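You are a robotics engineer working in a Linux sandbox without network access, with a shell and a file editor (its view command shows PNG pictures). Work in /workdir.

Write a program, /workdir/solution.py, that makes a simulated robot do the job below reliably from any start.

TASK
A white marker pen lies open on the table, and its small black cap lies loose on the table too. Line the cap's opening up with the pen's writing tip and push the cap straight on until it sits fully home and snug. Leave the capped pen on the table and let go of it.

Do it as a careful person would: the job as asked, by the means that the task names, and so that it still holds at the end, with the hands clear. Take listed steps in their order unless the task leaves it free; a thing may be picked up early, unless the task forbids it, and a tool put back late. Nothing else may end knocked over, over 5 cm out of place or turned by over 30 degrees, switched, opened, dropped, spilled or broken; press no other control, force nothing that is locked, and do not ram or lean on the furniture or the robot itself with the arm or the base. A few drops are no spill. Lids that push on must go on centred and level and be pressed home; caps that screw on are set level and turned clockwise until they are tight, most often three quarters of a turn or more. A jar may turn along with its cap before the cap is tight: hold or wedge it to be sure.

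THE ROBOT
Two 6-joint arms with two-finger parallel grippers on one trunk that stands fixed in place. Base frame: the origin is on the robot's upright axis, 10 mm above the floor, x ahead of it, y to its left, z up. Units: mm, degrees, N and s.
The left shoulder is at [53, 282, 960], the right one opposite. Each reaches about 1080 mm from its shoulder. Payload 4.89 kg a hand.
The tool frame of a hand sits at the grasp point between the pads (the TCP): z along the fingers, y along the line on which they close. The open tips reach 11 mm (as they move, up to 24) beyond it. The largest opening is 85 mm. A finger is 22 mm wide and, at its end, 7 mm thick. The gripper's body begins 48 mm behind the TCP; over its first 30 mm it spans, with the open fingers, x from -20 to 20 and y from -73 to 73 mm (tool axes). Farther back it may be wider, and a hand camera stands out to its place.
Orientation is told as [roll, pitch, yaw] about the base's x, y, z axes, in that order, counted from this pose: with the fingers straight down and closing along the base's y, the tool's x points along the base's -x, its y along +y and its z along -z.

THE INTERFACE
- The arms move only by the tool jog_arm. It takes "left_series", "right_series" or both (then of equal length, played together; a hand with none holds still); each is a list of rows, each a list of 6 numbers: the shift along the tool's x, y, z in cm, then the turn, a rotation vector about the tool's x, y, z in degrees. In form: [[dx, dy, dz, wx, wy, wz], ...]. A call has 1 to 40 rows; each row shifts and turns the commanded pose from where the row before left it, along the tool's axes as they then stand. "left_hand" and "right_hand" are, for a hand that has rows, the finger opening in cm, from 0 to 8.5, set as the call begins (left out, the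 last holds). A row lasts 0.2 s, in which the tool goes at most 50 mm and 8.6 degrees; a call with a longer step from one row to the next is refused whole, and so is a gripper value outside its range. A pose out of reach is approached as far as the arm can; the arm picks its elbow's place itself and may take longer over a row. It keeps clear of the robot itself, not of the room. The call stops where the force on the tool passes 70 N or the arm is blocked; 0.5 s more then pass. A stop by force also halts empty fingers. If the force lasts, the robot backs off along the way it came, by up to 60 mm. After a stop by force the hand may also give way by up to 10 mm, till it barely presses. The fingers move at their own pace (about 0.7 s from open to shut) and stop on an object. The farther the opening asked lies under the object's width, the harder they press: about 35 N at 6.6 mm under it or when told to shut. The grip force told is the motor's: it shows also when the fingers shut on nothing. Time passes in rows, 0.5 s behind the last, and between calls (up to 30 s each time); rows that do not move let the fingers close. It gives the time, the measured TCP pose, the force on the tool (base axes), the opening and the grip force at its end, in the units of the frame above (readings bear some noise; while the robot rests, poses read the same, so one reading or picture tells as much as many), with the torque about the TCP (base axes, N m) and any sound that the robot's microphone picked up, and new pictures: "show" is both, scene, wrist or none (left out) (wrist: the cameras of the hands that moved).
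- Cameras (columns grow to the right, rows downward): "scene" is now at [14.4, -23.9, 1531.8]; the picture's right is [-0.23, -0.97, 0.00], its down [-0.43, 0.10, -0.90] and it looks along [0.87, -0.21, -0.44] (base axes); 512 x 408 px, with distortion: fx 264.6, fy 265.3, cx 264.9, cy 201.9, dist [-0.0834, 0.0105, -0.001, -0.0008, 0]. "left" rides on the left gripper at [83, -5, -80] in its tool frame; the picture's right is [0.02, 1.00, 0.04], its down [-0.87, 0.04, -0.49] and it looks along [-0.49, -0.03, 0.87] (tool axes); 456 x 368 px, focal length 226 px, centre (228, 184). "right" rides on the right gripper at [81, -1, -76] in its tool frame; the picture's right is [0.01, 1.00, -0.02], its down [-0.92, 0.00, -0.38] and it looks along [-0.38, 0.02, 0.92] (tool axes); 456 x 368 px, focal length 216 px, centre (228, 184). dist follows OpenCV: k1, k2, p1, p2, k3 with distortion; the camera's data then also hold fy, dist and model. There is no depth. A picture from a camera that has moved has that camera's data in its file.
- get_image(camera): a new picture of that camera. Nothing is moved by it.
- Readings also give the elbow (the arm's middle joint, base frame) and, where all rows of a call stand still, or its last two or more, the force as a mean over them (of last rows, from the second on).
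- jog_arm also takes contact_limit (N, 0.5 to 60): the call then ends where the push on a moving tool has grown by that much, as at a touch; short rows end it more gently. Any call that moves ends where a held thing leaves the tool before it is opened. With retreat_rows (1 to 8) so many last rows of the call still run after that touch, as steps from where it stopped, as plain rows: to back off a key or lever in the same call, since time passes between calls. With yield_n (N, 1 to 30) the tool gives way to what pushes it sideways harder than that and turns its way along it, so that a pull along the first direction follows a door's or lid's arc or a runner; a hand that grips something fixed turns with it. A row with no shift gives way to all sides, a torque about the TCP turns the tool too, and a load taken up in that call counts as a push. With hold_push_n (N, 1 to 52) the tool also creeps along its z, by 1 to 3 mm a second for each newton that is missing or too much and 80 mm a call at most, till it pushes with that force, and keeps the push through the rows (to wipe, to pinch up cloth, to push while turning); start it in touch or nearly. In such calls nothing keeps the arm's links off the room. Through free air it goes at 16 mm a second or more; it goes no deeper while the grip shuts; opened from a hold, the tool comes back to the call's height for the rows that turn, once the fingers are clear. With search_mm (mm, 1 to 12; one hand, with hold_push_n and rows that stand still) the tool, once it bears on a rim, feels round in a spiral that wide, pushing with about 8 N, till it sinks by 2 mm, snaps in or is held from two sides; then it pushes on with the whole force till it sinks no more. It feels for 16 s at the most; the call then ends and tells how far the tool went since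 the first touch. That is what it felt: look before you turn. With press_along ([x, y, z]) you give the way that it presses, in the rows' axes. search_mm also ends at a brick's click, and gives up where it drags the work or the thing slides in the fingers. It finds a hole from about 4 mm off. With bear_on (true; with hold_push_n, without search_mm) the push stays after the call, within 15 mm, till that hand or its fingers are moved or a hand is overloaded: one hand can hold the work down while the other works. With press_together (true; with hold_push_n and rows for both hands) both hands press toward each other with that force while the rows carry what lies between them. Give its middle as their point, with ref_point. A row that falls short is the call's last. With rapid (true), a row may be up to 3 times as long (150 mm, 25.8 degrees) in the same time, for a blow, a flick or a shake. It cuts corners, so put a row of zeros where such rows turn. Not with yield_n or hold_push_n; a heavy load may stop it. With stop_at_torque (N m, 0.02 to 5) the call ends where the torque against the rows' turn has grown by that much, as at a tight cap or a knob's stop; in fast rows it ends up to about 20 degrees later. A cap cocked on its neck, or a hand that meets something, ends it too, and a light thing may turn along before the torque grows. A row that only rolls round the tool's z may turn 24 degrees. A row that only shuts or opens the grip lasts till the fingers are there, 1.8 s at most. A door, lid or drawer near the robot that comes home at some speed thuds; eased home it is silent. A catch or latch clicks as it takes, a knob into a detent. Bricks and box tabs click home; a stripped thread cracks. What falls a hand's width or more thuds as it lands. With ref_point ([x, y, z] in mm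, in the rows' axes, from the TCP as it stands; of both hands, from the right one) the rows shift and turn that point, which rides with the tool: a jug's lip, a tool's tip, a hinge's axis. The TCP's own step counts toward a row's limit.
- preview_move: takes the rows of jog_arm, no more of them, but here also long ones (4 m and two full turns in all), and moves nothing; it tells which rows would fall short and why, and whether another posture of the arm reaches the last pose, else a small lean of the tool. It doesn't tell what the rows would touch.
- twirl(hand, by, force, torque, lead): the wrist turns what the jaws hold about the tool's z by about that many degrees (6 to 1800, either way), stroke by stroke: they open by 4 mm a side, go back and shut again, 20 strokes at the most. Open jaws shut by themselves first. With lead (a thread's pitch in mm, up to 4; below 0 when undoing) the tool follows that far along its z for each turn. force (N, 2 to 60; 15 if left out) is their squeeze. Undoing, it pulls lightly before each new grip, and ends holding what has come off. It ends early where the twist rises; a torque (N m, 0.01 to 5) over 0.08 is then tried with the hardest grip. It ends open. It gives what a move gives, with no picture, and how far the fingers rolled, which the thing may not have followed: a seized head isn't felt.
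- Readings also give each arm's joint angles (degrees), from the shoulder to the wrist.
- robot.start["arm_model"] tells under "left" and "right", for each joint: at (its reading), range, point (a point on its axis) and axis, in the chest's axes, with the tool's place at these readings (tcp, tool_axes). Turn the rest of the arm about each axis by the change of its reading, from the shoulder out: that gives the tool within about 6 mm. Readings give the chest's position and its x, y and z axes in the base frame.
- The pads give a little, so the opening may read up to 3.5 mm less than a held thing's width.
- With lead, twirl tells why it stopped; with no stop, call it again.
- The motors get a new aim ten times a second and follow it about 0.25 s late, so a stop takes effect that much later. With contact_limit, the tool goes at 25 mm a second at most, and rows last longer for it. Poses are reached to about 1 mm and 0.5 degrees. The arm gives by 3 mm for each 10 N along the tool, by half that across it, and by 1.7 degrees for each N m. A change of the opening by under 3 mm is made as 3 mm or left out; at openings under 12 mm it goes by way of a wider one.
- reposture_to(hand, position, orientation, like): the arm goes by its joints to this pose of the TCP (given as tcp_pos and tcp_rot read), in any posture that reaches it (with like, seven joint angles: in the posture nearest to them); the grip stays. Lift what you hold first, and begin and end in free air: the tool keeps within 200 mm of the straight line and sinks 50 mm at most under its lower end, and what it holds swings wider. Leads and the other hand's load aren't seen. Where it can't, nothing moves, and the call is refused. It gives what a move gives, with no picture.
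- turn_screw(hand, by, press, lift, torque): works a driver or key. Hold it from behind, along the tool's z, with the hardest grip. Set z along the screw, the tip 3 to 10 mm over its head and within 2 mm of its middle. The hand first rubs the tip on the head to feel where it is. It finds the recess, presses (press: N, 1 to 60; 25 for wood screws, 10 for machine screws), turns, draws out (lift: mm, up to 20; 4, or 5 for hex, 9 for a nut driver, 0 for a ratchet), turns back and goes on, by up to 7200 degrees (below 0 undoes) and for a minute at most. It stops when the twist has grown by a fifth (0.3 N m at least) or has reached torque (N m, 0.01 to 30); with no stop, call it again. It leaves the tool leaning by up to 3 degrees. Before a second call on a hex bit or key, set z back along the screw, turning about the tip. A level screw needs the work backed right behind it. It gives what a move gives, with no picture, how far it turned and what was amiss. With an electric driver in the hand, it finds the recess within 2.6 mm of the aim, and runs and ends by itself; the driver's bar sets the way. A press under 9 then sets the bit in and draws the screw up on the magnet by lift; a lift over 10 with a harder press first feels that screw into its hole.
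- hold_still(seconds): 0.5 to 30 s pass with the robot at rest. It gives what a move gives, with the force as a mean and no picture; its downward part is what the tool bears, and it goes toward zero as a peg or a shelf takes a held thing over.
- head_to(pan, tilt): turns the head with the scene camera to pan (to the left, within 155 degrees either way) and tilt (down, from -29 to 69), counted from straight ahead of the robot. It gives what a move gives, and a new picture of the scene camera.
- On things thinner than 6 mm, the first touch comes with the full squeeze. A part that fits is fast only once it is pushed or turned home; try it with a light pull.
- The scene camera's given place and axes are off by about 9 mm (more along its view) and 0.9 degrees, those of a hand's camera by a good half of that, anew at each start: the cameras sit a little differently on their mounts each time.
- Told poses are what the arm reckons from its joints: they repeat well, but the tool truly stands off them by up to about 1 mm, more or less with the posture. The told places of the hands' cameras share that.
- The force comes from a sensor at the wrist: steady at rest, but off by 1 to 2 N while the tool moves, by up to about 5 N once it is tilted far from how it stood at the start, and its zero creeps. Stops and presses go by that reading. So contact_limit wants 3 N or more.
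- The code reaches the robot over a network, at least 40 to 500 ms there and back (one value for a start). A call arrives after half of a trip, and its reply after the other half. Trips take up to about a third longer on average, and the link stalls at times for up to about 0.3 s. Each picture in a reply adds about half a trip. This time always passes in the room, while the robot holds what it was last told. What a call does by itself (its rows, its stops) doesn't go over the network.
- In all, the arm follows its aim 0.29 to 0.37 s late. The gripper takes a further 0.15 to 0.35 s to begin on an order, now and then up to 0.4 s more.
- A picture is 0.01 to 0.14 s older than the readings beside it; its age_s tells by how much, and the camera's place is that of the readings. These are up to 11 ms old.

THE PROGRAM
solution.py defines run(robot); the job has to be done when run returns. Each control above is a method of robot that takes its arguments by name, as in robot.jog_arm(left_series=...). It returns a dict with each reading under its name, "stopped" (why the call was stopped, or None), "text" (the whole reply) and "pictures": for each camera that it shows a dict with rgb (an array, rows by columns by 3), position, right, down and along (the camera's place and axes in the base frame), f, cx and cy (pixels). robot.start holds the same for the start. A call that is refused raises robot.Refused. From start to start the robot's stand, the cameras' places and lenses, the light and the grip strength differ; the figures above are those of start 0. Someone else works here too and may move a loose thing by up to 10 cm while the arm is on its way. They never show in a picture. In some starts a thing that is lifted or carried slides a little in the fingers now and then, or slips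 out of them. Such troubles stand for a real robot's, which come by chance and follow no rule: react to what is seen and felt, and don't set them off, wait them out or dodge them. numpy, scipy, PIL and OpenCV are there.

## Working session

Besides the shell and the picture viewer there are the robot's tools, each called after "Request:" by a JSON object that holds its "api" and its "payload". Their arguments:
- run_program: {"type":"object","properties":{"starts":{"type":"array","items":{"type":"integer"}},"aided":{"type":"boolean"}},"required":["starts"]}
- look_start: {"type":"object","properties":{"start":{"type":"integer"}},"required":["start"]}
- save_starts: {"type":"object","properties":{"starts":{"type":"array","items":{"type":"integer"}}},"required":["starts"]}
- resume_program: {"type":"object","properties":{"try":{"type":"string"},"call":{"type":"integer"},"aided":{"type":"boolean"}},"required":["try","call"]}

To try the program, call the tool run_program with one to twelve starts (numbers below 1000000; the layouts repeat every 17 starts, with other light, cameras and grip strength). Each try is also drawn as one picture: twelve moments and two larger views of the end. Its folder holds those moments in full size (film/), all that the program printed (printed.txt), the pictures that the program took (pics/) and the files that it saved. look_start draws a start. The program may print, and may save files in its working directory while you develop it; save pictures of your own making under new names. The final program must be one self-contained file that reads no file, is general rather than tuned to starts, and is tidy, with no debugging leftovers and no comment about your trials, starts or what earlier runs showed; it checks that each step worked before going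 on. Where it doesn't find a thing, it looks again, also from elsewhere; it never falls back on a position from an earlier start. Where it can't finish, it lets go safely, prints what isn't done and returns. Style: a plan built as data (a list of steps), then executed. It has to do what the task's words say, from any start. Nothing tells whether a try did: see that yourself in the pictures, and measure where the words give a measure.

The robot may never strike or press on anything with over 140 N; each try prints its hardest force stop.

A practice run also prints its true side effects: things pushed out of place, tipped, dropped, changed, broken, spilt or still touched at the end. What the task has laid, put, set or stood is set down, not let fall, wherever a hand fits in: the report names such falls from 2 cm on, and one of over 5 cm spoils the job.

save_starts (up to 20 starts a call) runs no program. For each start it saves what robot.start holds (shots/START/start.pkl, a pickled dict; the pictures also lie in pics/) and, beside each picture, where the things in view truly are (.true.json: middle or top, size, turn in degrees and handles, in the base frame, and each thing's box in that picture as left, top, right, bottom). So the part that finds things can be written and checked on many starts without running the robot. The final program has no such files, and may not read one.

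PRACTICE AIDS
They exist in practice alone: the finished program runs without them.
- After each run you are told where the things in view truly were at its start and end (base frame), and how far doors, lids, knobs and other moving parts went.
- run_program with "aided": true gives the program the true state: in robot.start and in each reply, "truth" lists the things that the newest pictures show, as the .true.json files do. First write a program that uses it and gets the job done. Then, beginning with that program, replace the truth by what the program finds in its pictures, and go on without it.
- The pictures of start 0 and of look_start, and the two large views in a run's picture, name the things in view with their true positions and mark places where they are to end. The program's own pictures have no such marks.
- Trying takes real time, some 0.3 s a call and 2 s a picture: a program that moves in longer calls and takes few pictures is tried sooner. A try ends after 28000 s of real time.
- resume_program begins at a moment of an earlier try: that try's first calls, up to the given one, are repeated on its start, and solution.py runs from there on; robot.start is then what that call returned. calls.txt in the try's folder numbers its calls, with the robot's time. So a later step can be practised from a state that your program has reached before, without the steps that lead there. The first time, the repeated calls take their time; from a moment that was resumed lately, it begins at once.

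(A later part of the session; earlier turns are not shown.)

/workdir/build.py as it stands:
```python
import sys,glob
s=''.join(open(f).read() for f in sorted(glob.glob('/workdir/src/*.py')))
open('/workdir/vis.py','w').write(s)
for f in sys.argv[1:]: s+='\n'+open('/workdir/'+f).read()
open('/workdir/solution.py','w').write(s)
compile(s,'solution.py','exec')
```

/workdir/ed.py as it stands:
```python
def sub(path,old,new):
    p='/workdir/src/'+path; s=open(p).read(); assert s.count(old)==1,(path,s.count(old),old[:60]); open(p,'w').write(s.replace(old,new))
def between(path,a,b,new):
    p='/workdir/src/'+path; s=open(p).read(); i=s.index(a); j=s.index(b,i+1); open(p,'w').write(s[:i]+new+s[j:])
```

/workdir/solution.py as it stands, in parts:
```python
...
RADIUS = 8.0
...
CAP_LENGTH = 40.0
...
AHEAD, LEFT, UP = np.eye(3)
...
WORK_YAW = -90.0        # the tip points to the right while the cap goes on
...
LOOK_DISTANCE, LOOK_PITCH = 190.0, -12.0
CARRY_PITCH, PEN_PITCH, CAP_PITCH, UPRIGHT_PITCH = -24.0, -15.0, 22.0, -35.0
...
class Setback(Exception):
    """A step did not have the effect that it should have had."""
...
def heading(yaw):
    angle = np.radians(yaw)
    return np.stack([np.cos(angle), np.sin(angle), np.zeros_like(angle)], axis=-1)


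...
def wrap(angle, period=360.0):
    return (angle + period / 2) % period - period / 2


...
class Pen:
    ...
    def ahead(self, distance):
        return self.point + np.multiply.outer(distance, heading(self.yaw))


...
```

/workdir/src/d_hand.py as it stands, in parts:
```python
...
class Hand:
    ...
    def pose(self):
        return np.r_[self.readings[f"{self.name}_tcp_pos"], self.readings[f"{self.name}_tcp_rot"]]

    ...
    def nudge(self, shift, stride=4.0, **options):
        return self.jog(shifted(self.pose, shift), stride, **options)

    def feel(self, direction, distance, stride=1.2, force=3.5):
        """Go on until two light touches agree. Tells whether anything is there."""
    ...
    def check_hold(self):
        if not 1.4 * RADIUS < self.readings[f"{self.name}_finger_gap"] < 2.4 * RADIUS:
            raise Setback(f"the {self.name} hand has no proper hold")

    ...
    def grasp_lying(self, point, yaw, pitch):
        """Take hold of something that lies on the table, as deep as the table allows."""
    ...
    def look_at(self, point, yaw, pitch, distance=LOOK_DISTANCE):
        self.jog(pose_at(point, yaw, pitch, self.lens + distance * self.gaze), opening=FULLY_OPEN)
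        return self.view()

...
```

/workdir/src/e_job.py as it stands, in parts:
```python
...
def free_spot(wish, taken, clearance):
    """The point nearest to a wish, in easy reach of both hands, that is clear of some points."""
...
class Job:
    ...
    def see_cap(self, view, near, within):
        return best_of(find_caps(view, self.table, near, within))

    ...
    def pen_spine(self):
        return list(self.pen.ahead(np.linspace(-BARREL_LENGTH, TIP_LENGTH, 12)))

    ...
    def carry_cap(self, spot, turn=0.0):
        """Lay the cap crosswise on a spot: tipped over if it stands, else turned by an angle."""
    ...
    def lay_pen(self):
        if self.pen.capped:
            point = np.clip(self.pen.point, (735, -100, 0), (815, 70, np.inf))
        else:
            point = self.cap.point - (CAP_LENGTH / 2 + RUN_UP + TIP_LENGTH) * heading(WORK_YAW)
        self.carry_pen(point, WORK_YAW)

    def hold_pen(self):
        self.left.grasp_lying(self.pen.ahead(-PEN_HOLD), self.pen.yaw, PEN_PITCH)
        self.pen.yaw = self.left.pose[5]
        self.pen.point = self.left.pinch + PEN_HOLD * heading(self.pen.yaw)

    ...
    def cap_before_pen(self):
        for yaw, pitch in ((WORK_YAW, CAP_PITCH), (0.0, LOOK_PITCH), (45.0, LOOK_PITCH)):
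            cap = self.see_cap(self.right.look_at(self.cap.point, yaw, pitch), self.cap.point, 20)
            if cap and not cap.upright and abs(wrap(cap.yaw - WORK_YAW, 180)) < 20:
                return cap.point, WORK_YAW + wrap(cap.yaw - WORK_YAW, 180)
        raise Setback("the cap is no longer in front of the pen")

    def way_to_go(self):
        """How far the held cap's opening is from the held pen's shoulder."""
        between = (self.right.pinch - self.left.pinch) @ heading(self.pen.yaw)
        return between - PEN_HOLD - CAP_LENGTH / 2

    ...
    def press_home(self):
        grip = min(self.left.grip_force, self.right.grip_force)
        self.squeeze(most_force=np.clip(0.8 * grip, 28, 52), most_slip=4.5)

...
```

```bash
cd /workdir && python build.py && sed -n '/^# -* moving/,$p' solution.py; awk 'length>100' solution.py; python -m pyflakes solution.py 2>&1 | head
```

```text
# ------------------------------------------------------------------ moving

def rows_between(start, goal, stride):
    """Rows for jog_arm that lead from one pose to another."""
    change = goal - start
    count = max(1.0, np.linalg.norm(change[:3]) / stride, np.linalg.norm(change[3:]) / 7.0)
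    poses = np.linspace(start, goal, int(np.ceil(count)) + 1)
    rows = []
    for before, after in zip(poses, poses[1:]):
        axes = tool_axes(before[3:])
        turn = Rotation.from_matrix(axes.T @ tool_axes(after[3:])).as_rotvec(degrees=True)
        rows.append(np.r_[(after - before)[:3] @ axes / 10, turn].tolist())
    return rows


class Hand:
    """One arm with its gripper and camera. Both hands share the readings and the sounds."""

    def __init__(self, robot, name, readings, sounds):
        self.robot, self.name, self.readings, self.sounds = robot, name, readings, sounds
        self.side = 1 if name == "left" else -1
        self.shoulder = LEFT_SHOULDER * (1, self.side, 1)
        self.rest_height = self.pose[2]
        self.holding = False
        picture, axes = readings["pictures"][name], tool_axes(self.pose[3:])
        self.lens = (picture["position"] - self.pose[:3]) @ axes
        self.gaze = picture["along"] @ axes
        self.camera_offset = np.zeros(2)
        self.calibrated = False

    @property
    def pose(self):
        return np.r_[self.readings[f"{self.name}_tcp_pos"], self.readings[f"{self.name}_tcp_rot"]]

    @property
    def force(self):
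        return np.array(self.readings[f"{self.name}_force"])

    @property
    def grip_force(self):
        return self.readings[f"{self.name}_grasp_force"]

    @property
    def pinch(self):
        """The point on a lying thing's axis that is between the pads."""
        pose = self.pose
        return pose[:3] + tool_axes(pose[3:]) @ pinch_point(pose[4], PINCH_DEPTH)

    def outward(self, point):
        return yaw_of(point - self.shoulder)

    def jog(self, goal, stride=40.0, opening=None, **options):
        """Go toward a pose and come to rest. Tells why the hand stopped short, if it did."""
        rows = rows_between(self.pose, goal, stride) + 2 * [[0.0] * 6]
        if opening is not None:
            options[f"{self.name}_hand"] = opening / 10
        for first in range(0, len(rows), MOST_ROWS):
            series = {f"{self.name}_series": rows[first:first + MOST_ROWS]}
            reply = self.robot.jog_arm(**series, **options)
            self.readings.update(reply)
            self.sounds.extend(line for line in reply["text"].splitlines() if "heard" in line)
            if reply["stopped"]:
                return reply["stopped"]
        return None

    def move(self, goal, stride=40.0, opening=None):
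        """Go to a pose through free air and make sure to be there."""
        stopped = self.jog(goal, stride, opening)
        if not stopped and np.abs(self.pose - goal).max() > 0.6:
            stopped = self.jog(goal, stride)
        if stopped or np.abs(self.pose - goal).max() > 3:
            raise Setback(f"the {self.name} hand did not arrive ({stopped or 'out of reach'})")

    def nudge(self, shift, stride=4.0, **options):
        return self.jog(shifted(self.pose, shift), stride, **options)

    def feel(self, direction, distance, stride=1.2, force=3.5):
        """Go on until two light touches agree. Tells whether anything is there."""
        end = self.pose[:3] + direction * distance
        for touches in range(6):
            before = self.pose[:3]
            if not self.nudge(direction * ((end - before) @ direction), stride, contact_limit=force):
                return False
            if touches and np.linalg.norm(self.pose[:3] - before) < 1.5:
                return True
        return False

    def set_opening(self, opening):
        self.jog(self.pose, opening=opening)

    def check_hold(self):
        if not 1.4 * RADIUS < self.readings[f"{self.name}_finger_gap"] < 2.4 * RADIUS:
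            raise Setback(f"the {self.name} hand has no proper hold")

    def grip(self):
        self.holding = True
        self.set_opening(SHUT)
        self.check_hold()

    def release(self):
        """Open a little at first, so that the fingers keep the thing from rolling off."""
        self.set_opening(2 * RADIUS + 5)
        self.set_opening(AJAR)
        self.holding = False

    def lower_to_table(self, pose):
        """Come down on a pose at which the hand or its load all but touches the table."""
        self.jog(shifted(pose, 5 * UP), stride=3.0, contact_limit=5.0)
        if not self.feel(-UP, self.pose[2] - pose[2] + 14):
            raise Setback(f"the {self.name} hand did not meet the table")

    def grasp_lying(self, point, yaw, pitch):
        """Take hold of something that lies on the table, as deep as the table allows."""
        pose = pose_at(point, yaw, pitch, pinch_point(pitch, PINCH_DEPTH))
        self.move(shifted(pose, 26 * UP), opening=AJAR)
        self.lower_to_table(pose)
        if self.pose[2] > pose[2] + 3:
            raise Setback(f"something is under the {self.name} hand's fingers")
        self.nudge(2 * UP)
        self.grip()

    def carry_to(self, pose):
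        """Take what is held just over the table to a pose, set it down there and let go."""
        self.move(shifted(self.pose, CARRY_HEIGHT * UP), stride=7.0)
        self.check_hold()
        self.move(shifted(pose, CARRY_HEIGHT * UP), stride=20.0)
        self.check_hold()
        self.lower_to_table(pose)
        self.nudge(0.7 * UP)
        self.release()
        self.nudge(45 * UP, stride=15.0)

    def view(self):
        picture = self.robot.get_image(camera=self.name)["pictures"][self.name]
        return View(picture, self.camera_offset)

    def look_at(self, point, yaw, pitch, distance=LOOK_DISTANCE):
        self.jog(pose_at(point, yaw, pitch, self.lens + distance * self.gaze), opening=FULLY_OPEN)
        return self.view()

    def stand_back(self, x=640.0, y=270.0, inward=20.0):
        """Go out of the other hand's way, to a place from which the camera sees the table."""
        pose = np.array([x, self.side * y, self.rest_height, 0.0, -28.0, -self.side * inward])
        self.jog(pose, opening=FULLY_OPEN)

    def locate(self, see, near):
        """Get a thing squarely into view from close by, trying other sides and distances."""
        for turn, distance in ((0, LOOK_DISTANCE), (0, 320.0), (-45, 270.0), (45, 270.0)):
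            aim = near
            for _ in range(4):
                view = self.look_at(aim, self.outward(aim) + turn, LOOK_PITCH, distance)
                thing = see(view, near, 200)
                if thing is None:
                    break
                if distance == LOOK_DISTANCE and np.linalg.norm(thing.point - aim) < 25:
                    return thing
                aim, distance = thing.point, LOOK_DISTANCE
        raise Setback(f"the {self.name} camera does not find it")

    def calibrate(self, see, point):
        """Find the camera offset at which views of a thing from several sides agree."""
        equations, values = [], []
        for turn, pitch in ((0, LOOK_PITCH), (-55, -20.0), (55, -20.0), (0, LOOK_PITCH)):
            view = self.look_at(point, self.outward(point) + turn, pitch)
            thing = see(view, point, 60)
            if thing:
                across = view.axes[:2, :2].T
                equations.append(np.hstack([across, -np.eye(2)]))
                values.append(across @ thing.point[:2])
        if len(values) < 3:
            raise Setback(f"the {self.name} camera lost sight of it")
        equations, values = np.vstack(equations), np.hstack(values)
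        solution = np.linalg.lstsq(equations, values, rcond=None)[0]
        if np.abs(equations @ solution - values).max() > 2.0:
            raise Setback(f"the {self.name} camera's views disagree")
        self.camera_offset = self.camera_offset + solution[2:]
        self.calibrated = True


# --------------------------------------------------------------- the steps

def free_spot(wish, taken, clearance):
    """The point nearest to a wish, in easy reach of both hands, that is clear of some points."""
    def cost(spot):
        room = min(level_distance(spot, point) for point in taken)
        return level_distance(spot, wish) + 100 * max(0.0, clearance - room)

    grid = product(np.arange(740.0, 781, 10), np.arange(-170.0, -29, 10), [wish[2]])
    return min(map(np.array, grid), key=cost)


class Job:
    """What is known about table, pen and cap, and the actions that the plan is made of."""

    def __init__(self, robot):
        self.robot = robot
        self.sounds = []
        readings = dict(robot.start)
        self.left = Hand(robot, "left", readings, self.sounds)
        self.right = Hand(robot, "right", readings, self.sounds)
        self.table = None
        self.table_felt = False
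        self.pen = self.cap = self.pen_home = None
        self.cap_fast = False

    def see_cap(self, view, near, within):
        return best_of(find_caps(view, self.table, near, within))

    def see_pen(self, view, near, within):
        return best_of(find_pens(view, self.table, near, within))

    def pen_spine(self):
        return list(self.pen.ahead(np.linspace(-BARREL_LENGTH, TIP_LENGTH, 12)))

    def survey(self):
        """Find pen and cap roughly, from other places too if they don't show at first."""
        stations = [((640, 270, 20), 0), ((700, 200, 10), 15), ((560, 330, 35), -15),
                    ((700, 330, -15), 0)]
        views = []
        for stance, pan in stations:
            for hand in (self.left, self.right):
                hand.stand_back(*stance)
                views.append(hand.view())
            views.append(View(self.robot.head_to(pan=pan, tilt=40)["pictures"]["scene"]))
            if not self.table_felt:
                self.cap, self.table = find_cap_in_space(views) or (None, None)
                if self.cap is None:
                    continue
            pen, cap = (agreed_on([find(view, self.table, self.cap.point, 500) for view in views])
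                        for find in (find_pens, find_caps))
            if pen and (cap or pen.capped):
                self.pen, self.cap = pen, cap or self.cap
                return
        raise Setback("pen and cap are not both to be seen")

    def feel_table(self):
        spot = free_spot((self.cap.point + self.pen.point) / 2, [self.cap.point] + self.pen_spine(), 75)
        spot[2] = self.table + 45
        corner = (FINGER_HALF_WIDTH, 0.0, FINGER_REACH)
        self.right.jog(pose_at(spot, 0.0, PEN_PITCH, corner), 5.0, SHUT, contact_limit=8.0)
        if not self.right.feel(-UP, self.right.pose[2] - self.table + 40, stride=2.0):
            raise Setback("there is no table where it seemed to be")
        self.table = self.right.pose[2] + (tool_axes(self.right.pose[3:]) @ corner)[2]
        self.table_felt = True
        self.pen.point[2] = self.cap.point[2] = self.table + RADIUS
        self.right.nudge(70 * UP, stride=25.0)
        self.right.stand_back()

    def examine_pen(self):
        self.pen = self.left.locate(self.see_pen, self.pen.point)
        if not self.left.calibrated:
            self.left.calibrate(self.see_pen, self.pen.point)
        self.cap_fast = self.cap_fast and self.pen.capped
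        self.left.stand_back()

    def examine_cap(self):
        self.cap = self.right.locate(self.see_cap, self.cap.point)
        if not self.right.calibrated:
            self.right.calibrate(self.see_cap, self.cap.point)
            self.cap = self.right.locate(self.see_cap, self.cap.point)

    def carry_cap(self, spot, turn=0.0):
        """Lay the cap crosswise on a spot: tipped over if it stands, else turned by an angle."""
        hand = self.right
        if self.cap.upright:
            pinch = pinch_point(UPRIGHT_PITCH + 90, 11.5)
            pose = pose_at(self.cap.point + 4 * UP, 0.0, UPRIGHT_PITCH, pinch)
            hand.move(shifted(pose, 45 * UP), opening=AJAR + 8)
            if hand.jog(pose, stride=5.0, contact_limit=6.0):
                raise Setback("something is in the way beside the cap")
            hand.grip()
            hand.carry_to(pose_at(spot + 4 * UP, WORK_YAW, UPRIGHT_PITCH + 90, pinch))
        else:
            yaw = wrap(self.cap.yaw + turn / 2, 180) - turn / 2
            hand.grasp_lying(self.cap.point, yaw, PEN_PITCH)
            hand.carry_to(pose_at(spot, yaw + turn, PEN_PITCH, pinch_point(PEN_PITCH, PINCH_DEPTH)))
        self.cap = hand.locate(self.see_cap, spot)
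        if not self.cap_lies_at(spot):
            raise Setback("the cap did not stay where it was laid")

    def cap_lies_at(self, spot):
        return (not self.cap.upright and level_distance(self.cap.point, spot) < 30
                and abs(wrap(self.cap.yaw - WORK_YAW, 180)) < 15)

    def lay_cap(self):
        spot = free_spot(self.cap.point, self.pen_spine(), 55)
        spot[2] = self.table + RADIUS
        if not self.cap_lies_at(spot):
            self.carry_cap(spot, wrap(WORK_YAW - self.cap.yaw, 180))

    def opening_faces_left(self):
        """Look at both ends of the lying cap: the hole is much darker than the closed end."""
        shades = []
        for yaw in (WORK_YAW, -WORK_YAW):
            yaw += wrap(self.cap.yaw - yaw, 180)
            view = self.right.look_at(self.cap.point, yaw, UPRIGHT_PITCH, 160.0)
            shades.append(end_shade(view, self.cap, yaw + 180))
        if not abs(shades[0] - shades[1]) > 0.25:
            raise Setback("both ends of the cap look alike")
        return shades[0] < shades[1]

    def turn_opening_left(self):
        if not self.opening_faces_left():
            self.carry_cap(self.cap.point, 180.0)
            if not self.opening_faces_left():
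                raise Setback("the cap's opening still faces away")
        self.right.stand_back()

    def pen_lies_at(self, point, yaw):
        return level_distance(self.pen.point, point) < 20 and abs(wrap(self.pen.yaw - yaw)) < 8

    def carry_pen(self, point, yaw):
        hand = self.left
        self.pen = hand.locate(self.see_pen, self.pen.point)
        if self.pen_lies_at(point, yaw):
            return
        ends = [(self.pen.point, self.pen.yaw), (point, yaw)]
        flip = min((0, 180), key=lambda turn: max(abs(wrap(angle + turn - hand.outward(place)))
                                                  for place, angle in ends))
        far = max(level_distance(place, hand.shoulder) for place, _ in ends) > 970
        hold = 78.0 if far else 42.0
        hand.grasp_lying(self.pen.ahead(-hold), wrap(self.pen.yaw + flip), CARRY_PITCH)
        self.pen_home = self.pen_home or self.pen
        pinch = pinch_point(CARRY_PITCH, PINCH_DEPTH)
        hand.carry_to(pose_at(point - hold * heading(yaw), wrap(yaw + flip), CARRY_PITCH, pinch))
        self.pen = hand.locate(self.see_pen, point)
        if not self.pen_lies_at(point, yaw):
            raise Setback("the pen did not stay where it was laid")

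    def lay_pen(self):
        if self.pen.capped:
            point = np.clip(self.pen.point, (735, -100, 0), (815, 70, np.inf))
        else:
            point = self.cap.point - (CAP_LENGTH / 2 + RUN_UP + TIP_LENGTH) * heading(WORK_YAW)
        self.carry_pen(point, WORK_YAW)

    def hold_pen(self):
        self.left.grasp_lying(self.pen.ahead(-PEN_HOLD), self.pen.yaw, PEN_PITCH)
        self.pen.yaw = self.left.pose[5]
        self.pen.point = self.left.pinch + PEN_HOLD * heading(self.pen.yaw)

    def hold_cap(self):
        if self.pen.capped:
            point, yaw = self.pen.ahead(CAP_LENGTH / 2 + 2), self.pen.yaw
            self.right.look_at(point, WORK_YAW, CAP_PITCH)
        else:
            point, yaw = self.cap_before_pen()
        self.right.grasp_lying(np.r_[point[:2], self.table + RADIUS], yaw, CAP_PITCH)

    def cap_before_pen(self):
        for yaw, pitch in ((WORK_YAW, CAP_PITCH), (0.0, LOOK_PITCH), (45.0, LOOK_PITCH)):
            cap = self.see_cap(self.right.look_at(self.cap.point, yaw, pitch), self.cap.point, 20)
            if cap and not cap.upright and abs(wrap(cap.yaw - WORK_YAW, 180)) < 20:
                return cap.point, WORK_YAW + wrap(cap.yaw - WORK_YAW, 180)
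        raise Setback("the cap is no longer in front of the pen")

    def way_to_go(self):
        """How far the held cap's opening is from the held pen's shoulder."""
        between = (self.right.pinch - self.left.pinch) @ heading(self.pen.yaw)
        return between - PEN_HOLD - CAP_LENGTH / 2

    def line_up(self):
        aside = heading(self.pen.yaw + 90)
        for _ in range(4):
            miss = (self.left.pinch - self.right.pinch) @ aside
            if abs(miss) < 0.4 and abs(self.right.pose[5] - self.pen.yaw) < 0.5:
                break
            pitch = self.right.pose[4]
            self.right.jog(pose_at(self.right.pinch + miss * aside, self.pen.yaw, pitch,
                                   pinch_point(pitch, PINCH_DEPTH)), stride=4.0)
        self.right.check_hold()
        if abs((self.left.pinch - self.right.pinch) @ aside) > 1.5:
            raise Setback("the cap does not get in line with the pen")

    def slide_on(self):
        self.sounds.clear()
        for force in (5.0, 7.0, 9.0):
            way = (self.way_to_go() + 18) * -heading(self.pen.yaw)
            if not self.right.nudge(way, stride=2.5, contact_limit=force) or self.way_to_go() < 3.5:
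                break
        self.left.check_hold()
        self.right.check_hold()
        missing = self.way_to_go()
        if abs(missing) > 6:
            self.right.nudge((TIP_LENGTH + RUN_UP - missing) * heading(self.pen.yaw))
            raise Setback(f"the cap stopped {missing:.0f} mm from the pen's shoulder")

    def squeeze(self, most_force, most_slip):
        """Push the hands toward each other until the cap snaps home, then ease off again."""
        axis = heading(self.pen.yaw)

        def spacing():
            return (self.right.pose - self.left.pose)[:3] @ axis

        def close_in(distance):
            return self.left.nudge(distance * axis) or self.right.nudge(-distance * axis)

        at_first, advance, stopped = spacing(), 0.0, None
        while not (stopped or self.snap_heard() or advance > 40
                   or self.right.force @ axis > most_force or at_first - spacing() > most_slip):
            stopped = close_in(1.2)
            advance += 1.2
        self.cap_fast = self.snap_heard()
        strain = advance - (at_first - spacing()) / 2
        for _ in range(3):
            if self.right.force @ axis > 3:
                close_in(-strain / 3)

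    def snap_heard(self):
        return any("snap" in sound for sound in self.sounds)

    def press_home(self):
        grip = min(self.left.grip_force, self.right.grip_force)
        self.squeeze(most_force=np.clip(0.8 * grip, 28, 52), most_slip=4.5)

    def tug_at_cap(self):
        """A cap that is found on the pen is home already if it stands a light pull."""
        axis, before = heading(self.pen.yaw), self.way_to_go()
        self.right.nudge(9 * axis, stride=2.0)
        self.cap_fast = self.right.force @ axis < -5 and self.way_to_go() < before + 1.5
        if self.cap_fast:
            self.right.nudge(-9 * axis, stride=2.0)

    def release_both(self):
        for hand in (self.right, self.left):
            hand.release()
        for hand in (self.right, self.left):
            hand.nudge(50 * UP + 15 * hand.side * LEFT, stride=15.0)
        self.right.stand_back()

    def press_from_ends(self):
        """Where the cap is too stiff for the pads' friction, push on both ends instead.

        One open finger of the left hand backs the pen's rear end while the other
        keeps the barrel down; the shut right hand pushes on the cap's closed end.
        """
        self.pen = self.left.locate(self.see_pen, self.pen.point)
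        if not self.pen.capped or abs(wrap(self.pen.yaw - WORK_YAW)) > 25:
            raise Setback("pen and cap no longer lie as they did")
        axis = heading(self.pen.yaw)
        chock = pose_at(self.pen.ahead(-BARREL_LENGTH - 7) - 3 * UP, self.pen.yaw + 90, 0.0,
                        (0.0, FULLY_OPEN / 2, OPEN_FINGER_REACH), roll=-7.5)
        fist = pose_at(self.pen.ahead(CAP_LENGTH + 14), wrap(self.pen.yaw + 180), PEN_PITCH,
                       (-FINGER_HALF_WIDTH, 0.0, FINGER_REACH))
        self.left.move(shifted(chock, 25 * UP), opening=FULLY_OPEN)
        self.left.lower_to_table(chock)
        self.left.nudge(1.5 * UP)
        self.left.nudge(10 * axis, stride=2.0)
        self.left.nudge(-4.5 * UP)
        self.right.move(shifted(fist, 35 * UP), opening=SHUT)
        self.right.move(fist, stride=8.0)
        if self.right.nudge(-35 * axis, stride=1.5, contact_limit=5.0):
            self.squeeze(most_force=58.0, most_slip=8.0)
        self.right.nudge(20 * axis)
        self.left.nudge(5 * UP - 3 * axis)
        for hand in (self.right, self.left):
            hand.nudge(50 * UP, stride=15.0)
        self.right.stand_back()
        if not self.cap_fast:
            raise Setback("the cap has not snapped home")

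    def put_pen_back(self):
        home = self.pen_home or self.pen
        self.carry_pen(home.point, home.yaw)
        if not self.pen.capped:
            raise Setback("the cap does not show on the pen")

    def clear_hands(self):
        """Set down whatever is held, let go of it and take both hands away."""
        for hand in (self.right, self.left):
            if hand.holding:
                hand.feel(-UP, 50)
                hand.release()
        for hand in (self.right, self.left):
            if self.table is not None and hand.pose[2] < self.table + 90:
                hand.nudge((self.table + 90 - hand.pose[2]) * UP, stride=15.0)
            hand.stand_back()


# ---------------------------------------------------------------- the plan

@dataclass
class Step:
    name: str
    action: Callable
    needed: Callable = lambda job: True


def cap_off(job):
    return not job.pen.capped


def cap_loose(job):
    return not job.cap_fast


def cap_in_doubt(job):
    return job.pen.capped and not job.cap_fast


PLAN = [
    Step("find the pen and the cap", Job.survey),
    Step("feel the table's height", Job.feel_table, lambda job: not job.table_felt),
    Step("look closely at the pen", Job.examine_pen),
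    Step("look closely at the cap", Job.examine_cap, cap_off),
    Step("lay the cap on its side", Job.lay_cap, cap_off),
    Step("turn the cap's opening to the left", Job.turn_opening_left, cap_off),
    Step("lay the pen with its tip to the opening", Job.lay_pen, cap_loose),
    Step("hold the pen", Job.hold_pen, cap_loose),
    Step("take hold of the cap", Job.hold_cap, cap_loose),
    Step("line the opening up with the tip", Job.line_up, cap_loose),
    Step("try whether the cap is fast", Job.tug_at_cap, cap_in_doubt),
    Step("slide the cap over the tip", Job.slide_on, cap_loose),
    Step("press the cap home", Job.press_home, cap_loose),
    Step("let go of pen and cap", Job.release_both, lambda job: job.left.holding),
    Step("press the cap home from both ends", Job.press_from_ends, cap_loose),
    Step("put the capped pen back in its place", Job.put_pen_back),
    Step("take the hands away", Job.clear_hands),
]


def execute(plan, job):
    """Go through the plan. Returns the steps that are left when one of them fails."""
    for index, step in enumerate(plan):
        try:
            if step.needed(job):
                step.action(job)
        except (Setback, job.robot.Refused) as trouble:
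            print(f"Could not {step.name}: {trouble}.")
            job.clear_hands()
            return plan[index:]
    return []


def run(robot):
    job = Job(robot)
    for _ in range(ATTEMPTS):
        left_over = execute(PLAN, job)
        if not left_over:
            print("Done: the cap is home and the pen lies on the table.")
            return
    print("Not done:", "; ".join(step.name for step in left_over[:-1]))
            if not self.nudge(direction * ((end - before) @ direction), stride, contact_limit=force):
        spot = free_spot((self.cap.point + self.pen.point) / 2, [self.cap.point] + self.pen_spine(), 75)
python3.13: No module named pyflakes
```

```bash
cd /workdir && python - <<'EOF'
from ed import *
between('d_hand.py','    def feel(','    def set_opening','''    def touch_down(self, distance, stride=1.2):
        """Sink until two light touches agree. Tells whether anything is there."""
        lowest = self.pose[2] - distance
        for touches in range(6):
            before = self.pose[2]
            if not self.nudge((lowest - before) * UP, stride, contact_limit=3.5):
                return False
            if touches and abs(self.pose[2] - before) < 1.5:
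                return True
        return False

''')
sub('d_hand.py','self.feel(-UP, self.pose[2] - pose[2] + 14)','self.touch_down(self.pose[2] - pose[2] + 14)')
sub('e_job.py','hand.feel(-UP, 50)','hand.touch_down(50)')
sub('e_job.py','self.right.feel(-UP, self.right.pose[2]','self.right.touch_down(self.right.pose[2]')
sub('e_job.py','''        spot = free_spot((self.cap.point + self.pen.point) / 2, [self.cap.point] + self.pen_spine(), 75)
''','''        midway = (self.cap.point + self.pen.point) / 2
        spot = free_spot(midway, [self.cap.point] + self.pen_spine(), 75)
''')
sub('e_job.py','def carry_cap(self, spot, turn=0.0)','def carry_cap(self, spot, turn)')
between('e_job.py','    def hold_cap','    def way_to_go','''    def cap_before_pen(self):
        """Look once more for the cap where it was laid."""
        for yaw, pitch in ((WORK_YAW, CAP_PITCH), (0.0, LOOK_PITCH), (45.0, LOOK_PITCH)):
            cap = self.see_cap(self.right.look_at(self.cap.point, yaw, pitch), self.cap.point, 20)
            if cap and not cap.upright and abs(wrap(cap.yaw - WORK_YAW, 180)) < 20:
                return cap.point, WORK_YAW + wrap(cap.yaw - WORK_YAW, 180)
        raise Setback("the cap is no longer in front of the pen")

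    def hold_cap(self):
        if self.pen.capped:
            point, yaw = self.pen.ahead(CAP_LENGTH / 2 + 2), self.pen.yaw
        else:
            point, yaw = self.cap_before_pen()
        self.right.grasp_lying(np.r_[point[:2], self.table + RADIUS], yaw, CAP_PITCH)

''')
between('e_job.py','            way = (self.way_to_go() + 18)','        self.left.check_hold()','''            way = (self.way_to_go() + 18) * -heading(self.pen.yaw)
            touched = self.right.nudge(way, stride=2.5, contact_limit=force)
            if not touched or self.way_to_go() < 3.5:
                break
''')
sub('e_job.py','''    def hold_pen(self):
''','''    def hold_pen(self):
        """The pads centre the barrel, so from here on the hand tells where its axis is."""
''')
sub('e_job.py','''    def press_home(self):
''','''    def press_home(self):
        """Press as hard as the pads can without slipping."""
''')
sub('e_job.py','''    def lay_pen(self):
''','''    def lay_pen(self):
        """Lay the pen before the cap's opening; if the cap is on, in reach of both hands."""
''')
EOF
python build.py && python -c "import solution" && awk 'length>100' solution.py; grep -n "open(\|pickle\|truth" solution.py; python - <<'EOF'
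import re
s=open('/workdir/solution.py').read()
for n in set(re.findall(r'def (\w+)',s))|set(re.findall(r'\b[A-Z_]{3,}\b',s)):
    if len(re.findall(r'\b'+n+r'\b',s))<2: print('unused',n)
EOF
sed -n 1,52p solution.py
```

```text
unused run
unused MORPH_CLOSE
unused AHEAD
unused TCP
unused INTER_LINEAR
"""Put the cap on a marker pen.

Cap and barrel are equally thick, so their axes are level with each other when
both lie on the table. The right hand lays the cap down, the left hand lays the
pen in line with it, and the cap is pushed on along the table until it snaps.
The capped pen then goes back to where the pen lay.

Units are mm, degrees and N. A pose is [x, y, z, roll, pitch, yaw] of a TCP.
"""
from dataclasses import dataclass
from itertools import combinations, product
from typing import Callable

import cv2
import numpy as np
from scipy.ndimage import map_coordinates
from scipy.optimize import least_squares
from scipy.spatial.transform import Rotation

# The marker's nominal shape.
RADIUS = 8.0
NECK_RADIUS = 5.0
BARREL_LENGTH = 95.0
TIP_LENGTH = 28.0
CAP_LENGTH = 40.0

# The robot. Finger measures are in the tool frame.
AHEAD, LEFT, UP = np.eye(3)
FINGERS_DOWN = np.diag([-1.0, 1.0, -1.0])
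FINGER_HALF_WIDTH = 11.0
FINGER_REACH = 24.0
OPEN_FINGER_REACH = 11.0
SHUT, AJAR, FULLY_OPEN = 0.0, 38.0, 85.0
LEFT_SHOULDER = np.array([53.0, 282.0, 960.0])
MOST_ROWS = 40

# How the work is done. A negative pitch leans the fingers forward.
WORK_YAW = -90.0        # the tip points to the right while the cap goes on
RUN_UP = 40.0           # from the cap's opening to the tip, as they are laid out
PEN_HOLD = 58.0         # the pen is held this far behind its shoulder
PINCH_DEPTH = 6.8       # a lying thing's axis is this far over the finger tips
CARRY_HEIGHT = 14.0
LOOK_DISTANCE, LOOK_PITCH = 190.0, -12.0
CARRY_PITCH, PEN_PITCH, CAP_PITCH, UPRIGHT_PITCH = -24.0, -15.0, 22.0, -35.0
ATTEMPTS = 7


class Setback(Exception):
    """A step did not have the effect that it should have had."""


# ---------------------------------------------------------------- geometry
```

Request:
{"api": "run_program", "payload": {"starts": [2001,2002,2003,2004,2005,2006,2007,2008,2009,2010,2011,2012]}}

```text
start 2001: the program ran to its end; ended at 269 s after 130 calls; force stops 0; side effects: none; picture: runs/014_start2001/film.png
truly, at the start (base frame, mm): marker pen middle [880.0, 112.0, 799.0], turned -88.0 degrees; marker cap middle [829.0, -84.0, 811.0], turned 176.0 degrees
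truly, at the end (base frame, mm): marker pen middle [880.0, 111.0, 799.0], turned -88.0 degrees; marker cap middle [934.0, 113.0, 799.0], turned -88.0 degrees
Done: the cap is home and the pen lies on the table.

start 2002: the program ran to its end; ended at 364 s after 192 calls; force stops 0; side effects: none; picture: runs/014_start2002/film.png
truly, at the start (base frame, mm): marker pen middle [893.0, 49.0, 803.0], turned -91.0 degrees; marker cap middle [821.0, -147.0, 815.0], turned -132.0 degrees
truly, at the end (base frame, mm): marker pen middle [893.0, 49.0, 803.0], turned -91.0 degrees; marker cap middle [946.0, 48.0, 803.0], turned -91.0 degrees
Done: the cap is home and the pen lies on the table.

start 2003: the program ran to its end; ended at 282 s after 133 calls; force stops 0; side effects: none; picture: runs/014_start2003/film.png
truly, at the start (base frame, mm): marker pen middle [844.0, 45.0, 814.0], turned -95.0 degrees; marker cap middle [758.0, -160.0, 826.0], turned -127.0 degrees
truly, at the end (base frame, mm): marker pen middle [844.0, 45.0, 814.0], turned -95.0 degrees
Done: the cap is home and the pen lies on the table.

start 2004: the program ran to its end; ended at 259 s after 119 calls; force stops 0; side effects: none; picture: runs/014_start2004/film.png
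truly, at the start (base frame, mm): marker pen middle [873.0, 47.0, 805.0], turned -95.0 degrees; marker cap middle [802.0, -136.0, 817.0], turned 161.0 degrees
truly, at the end (base frame, mm): marker pen middle [874.0, 47.0, 805.0], turned -95.0 degrees; marker cap middle [927.0, 42.0, 805.0], turned 85.0 degrees
Done: the cap is home and the pen lies on the table.

start 2005: the program ran to its end; ended at 398 s after 202 calls; force stops 0; side effects: none; picture: runs/014_start2005/film.png
truly, at the start (base frame, mm): marker pen middle [879.0, 77.0, 816.0], turned -92.0 degrees; marker cap middle [801.0, -129.0, 828.0], turned 127.0 degrees
truly, at the end (base frame, mm): marker pen middle [879.0, 77.0, 816.0], turned -93.0 degrees; marker cap middle [933.0, 75.0, 816.0], turned 87.0 degrees
Done: the cap is home and the pen lies on the table.

start 2006: the program ran to its end; ended at 302 s after 140 calls; force stops 0; side effects: none; picture: runs/014_start2006/film.png
truly, at the start (base frame, mm): marker pen middle [894.0, 56.0, 798.0], turned -95.0 degrees; marker cap middle [812.0, -148.0, 810.0], turned -159.0 degrees
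truly, at the end (base frame, mm): marker pen middle [895.0, 57.0, 798.0], turned -94.0 degrees; marker cap middle [948.0, 53.0, 798.0], turned -94.0 degrees
Done: the cap is home and the pen lies on the table.

start 2007: the program ran to its end; ended at 324 s after 139 calls; force stops 0; side effects: none; picture: runs/014_start2007/film.png
truly, at the start (base frame, mm): marker pen middle [856.0, 30.0, 814.0], turned -92.0 degrees; marker cap middle [782.0, -156.0, 826.0], turned -134.0 degrees
truly, at the end (base frame, mm): marker pen middle [855.0, 29.0, 814.0], turned -91.0 degrees; marker cap middle [909.0, 28.0, 814.0], turned -91.0 degrees
Done: the cap is home and the pen lies on the table.

start 2008: the program ran to its end; ended at 301 s after 134 calls; force stops 0; side effects: none; picture: runs/014_start2008/film.png
truly, at the start (base frame, mm): marker pen middle [894.0, 7.0, 809.0], turned -94.0 degrees; marker cap middle [806.0, -191.0, 821.0], turned 127.0 degrees
truly, at the end (base frame, mm): marker pen middle [893.0, 8.0, 809.0], turned -93.0 degrees
Done: the cap is home and the pen lies on the table.

start 2009: the program ran to its end; ended at 279 s after 136 calls; force stops 0; side effects: none; picture: runs/014_start2009/film.png
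truly, at the start (base frame, mm): marker pen middle [862.0, 223.0, 804.0], turned -85.0 degrees; marker cap middle [823.0, 13.0, 816.0], turned 126.0 degrees
truly, at the end (base frame, mm): marker pen middle [862.0, 222.0, 804.0], turned -85.0 degrees; marker cap middle [915.0, 227.0, 804.0], turned 95.0 degrees
Done: the cap is home and the pen lies on the table.

start 2010: the program ran to its end; ended at 273 s after 142 calls; force stops 0; side effects: none; picture: runs/014_start2010/film.png
truly, at the start (base frame, mm): marker pen middle [862.0, -24.0, 808.0], turned -97.0 degrees; marker cap middle [787.0, -206.0, 820.0], turned -159.0 degrees
truly, at the end (base frame, mm): marker pen middle [863.0, -24.0, 808.0], turned -96.0 degrees; marker cap middle [916.0, -30.0, 808.0], turned -97.0 degrees
Done: the cap is home and the pen lies on the table.

start 2011: the program ran to its end; ended at 294 s after 150 calls; force stops 0; side effects: none; picture: runs/014_start2011/film.png
truly, at the start (base frame, mm): marker pen middle [840.0, 183.0, 807.0], turned -87.0 degrees; marker cap middle [802.0, -13.0, 819.0], turned -146.0 degrees
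truly, at the end (base frame, mm): marker pen middle [839.0, 182.0, 807.0], turned 93.0 degrees; marker cap middle [893.0, 185.0, 807.0], turned -87.0 degrees
Done: the cap is home and the pen lies on the table.

start 2012: the program ran to its end; ended at 292 s after 157 calls; force stops 0; side effects: none; picture: runs/014_start2012/film.png
truly, at the start (base frame, mm): marker pen middle [862.0, 108.0, 800.0], turned -93.0 degrees; marker cap middle [779.0, -84.0, 812.0], turned 159.0 degrees
truly, at the end (base frame, mm): marker pen middle [863.0, 108.0, 800.0], turned -92.0 degrees; marker cap middle [916.0, 105.0, 800.0], turned 87.0 degrees
Done: the cap is home and the pen lies on the table.
```

```bash
cd /workdir && ls runs | tail -15 && ls runs/014_start2003 runs/014_start2003/pics runs/014_start2008/pics && cat runs/014_start2003/printed.txt runs/014_start2008/printed.txt
```

```text
013_start109
013_start110
013_start111
014_start2001
014_start2002
014_start2003
014_start2004
014_start2005
014_start2006
014_start2007
014_start2008
014_start2009
014_start2010
014_start2011
014_start2012
runs/014_start2003:
calls.txt
film
film.png
pics
printed.txt
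solution.py

runs/014_start2003/pics:
000_left.json
000_left.png
000_right.json
000_right.png
000_scene.json
000_scene.png
002_left.json
002_left.png
004_right.json
004_right.png
005_scene.json
005_scene.png
017_left.json
017_left.png
019_left.json
019_left.png
022_left.json
022_left.png
025_left.json
025_left.png
027_left.json
027_left.png
031_right.json
031_right.png
033_right.json
033_right.png
036_right.json
036_right.png
038_right.json
038_right.png
041_right.json
041_right.png
043_right.json
043_right.png
066_right.json
066_right.png
068_right.json
068_right.png
071_right.json
071_right.png
075_left.json
075_left.png
097_left.json
097_left.png
107_right.json
107_right.png
141_left.json
141_left.png
161_left.json
161_left.png

runs/014_start2008/pics:
000_left.json
000_left.png
000_right.json
000_right.png
000_scene.json
000_scene.png
002_left.json
002_left.png
005_right.json
005_right.png
006_scene.json
006_scene.png
018_left.json
018_left.png
021_left.json
021_left.png
023_left.json
023_left.png
026_left.json
026_left.png
028_left.json
028_left.png
032_right.json
032_right.png
034_right.json
034_right.png
037_right.json
037_right.png
040_right.json
040_right.png
042_right.json
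042_right.png
045_right.json
045_right.png
065_right.json
065_right.png
067_right.json
067_right.png
070_right.json
070_right.png
074_left.json
074_left.png
094_left.json
094_left.png
105_right.json
105_right.png
141_left.json
141_left.png
163_left.json
163_left.png
Done: the cap is home and the pen lies on the table.
Done: the cap is home and the pen lies on the table.
```

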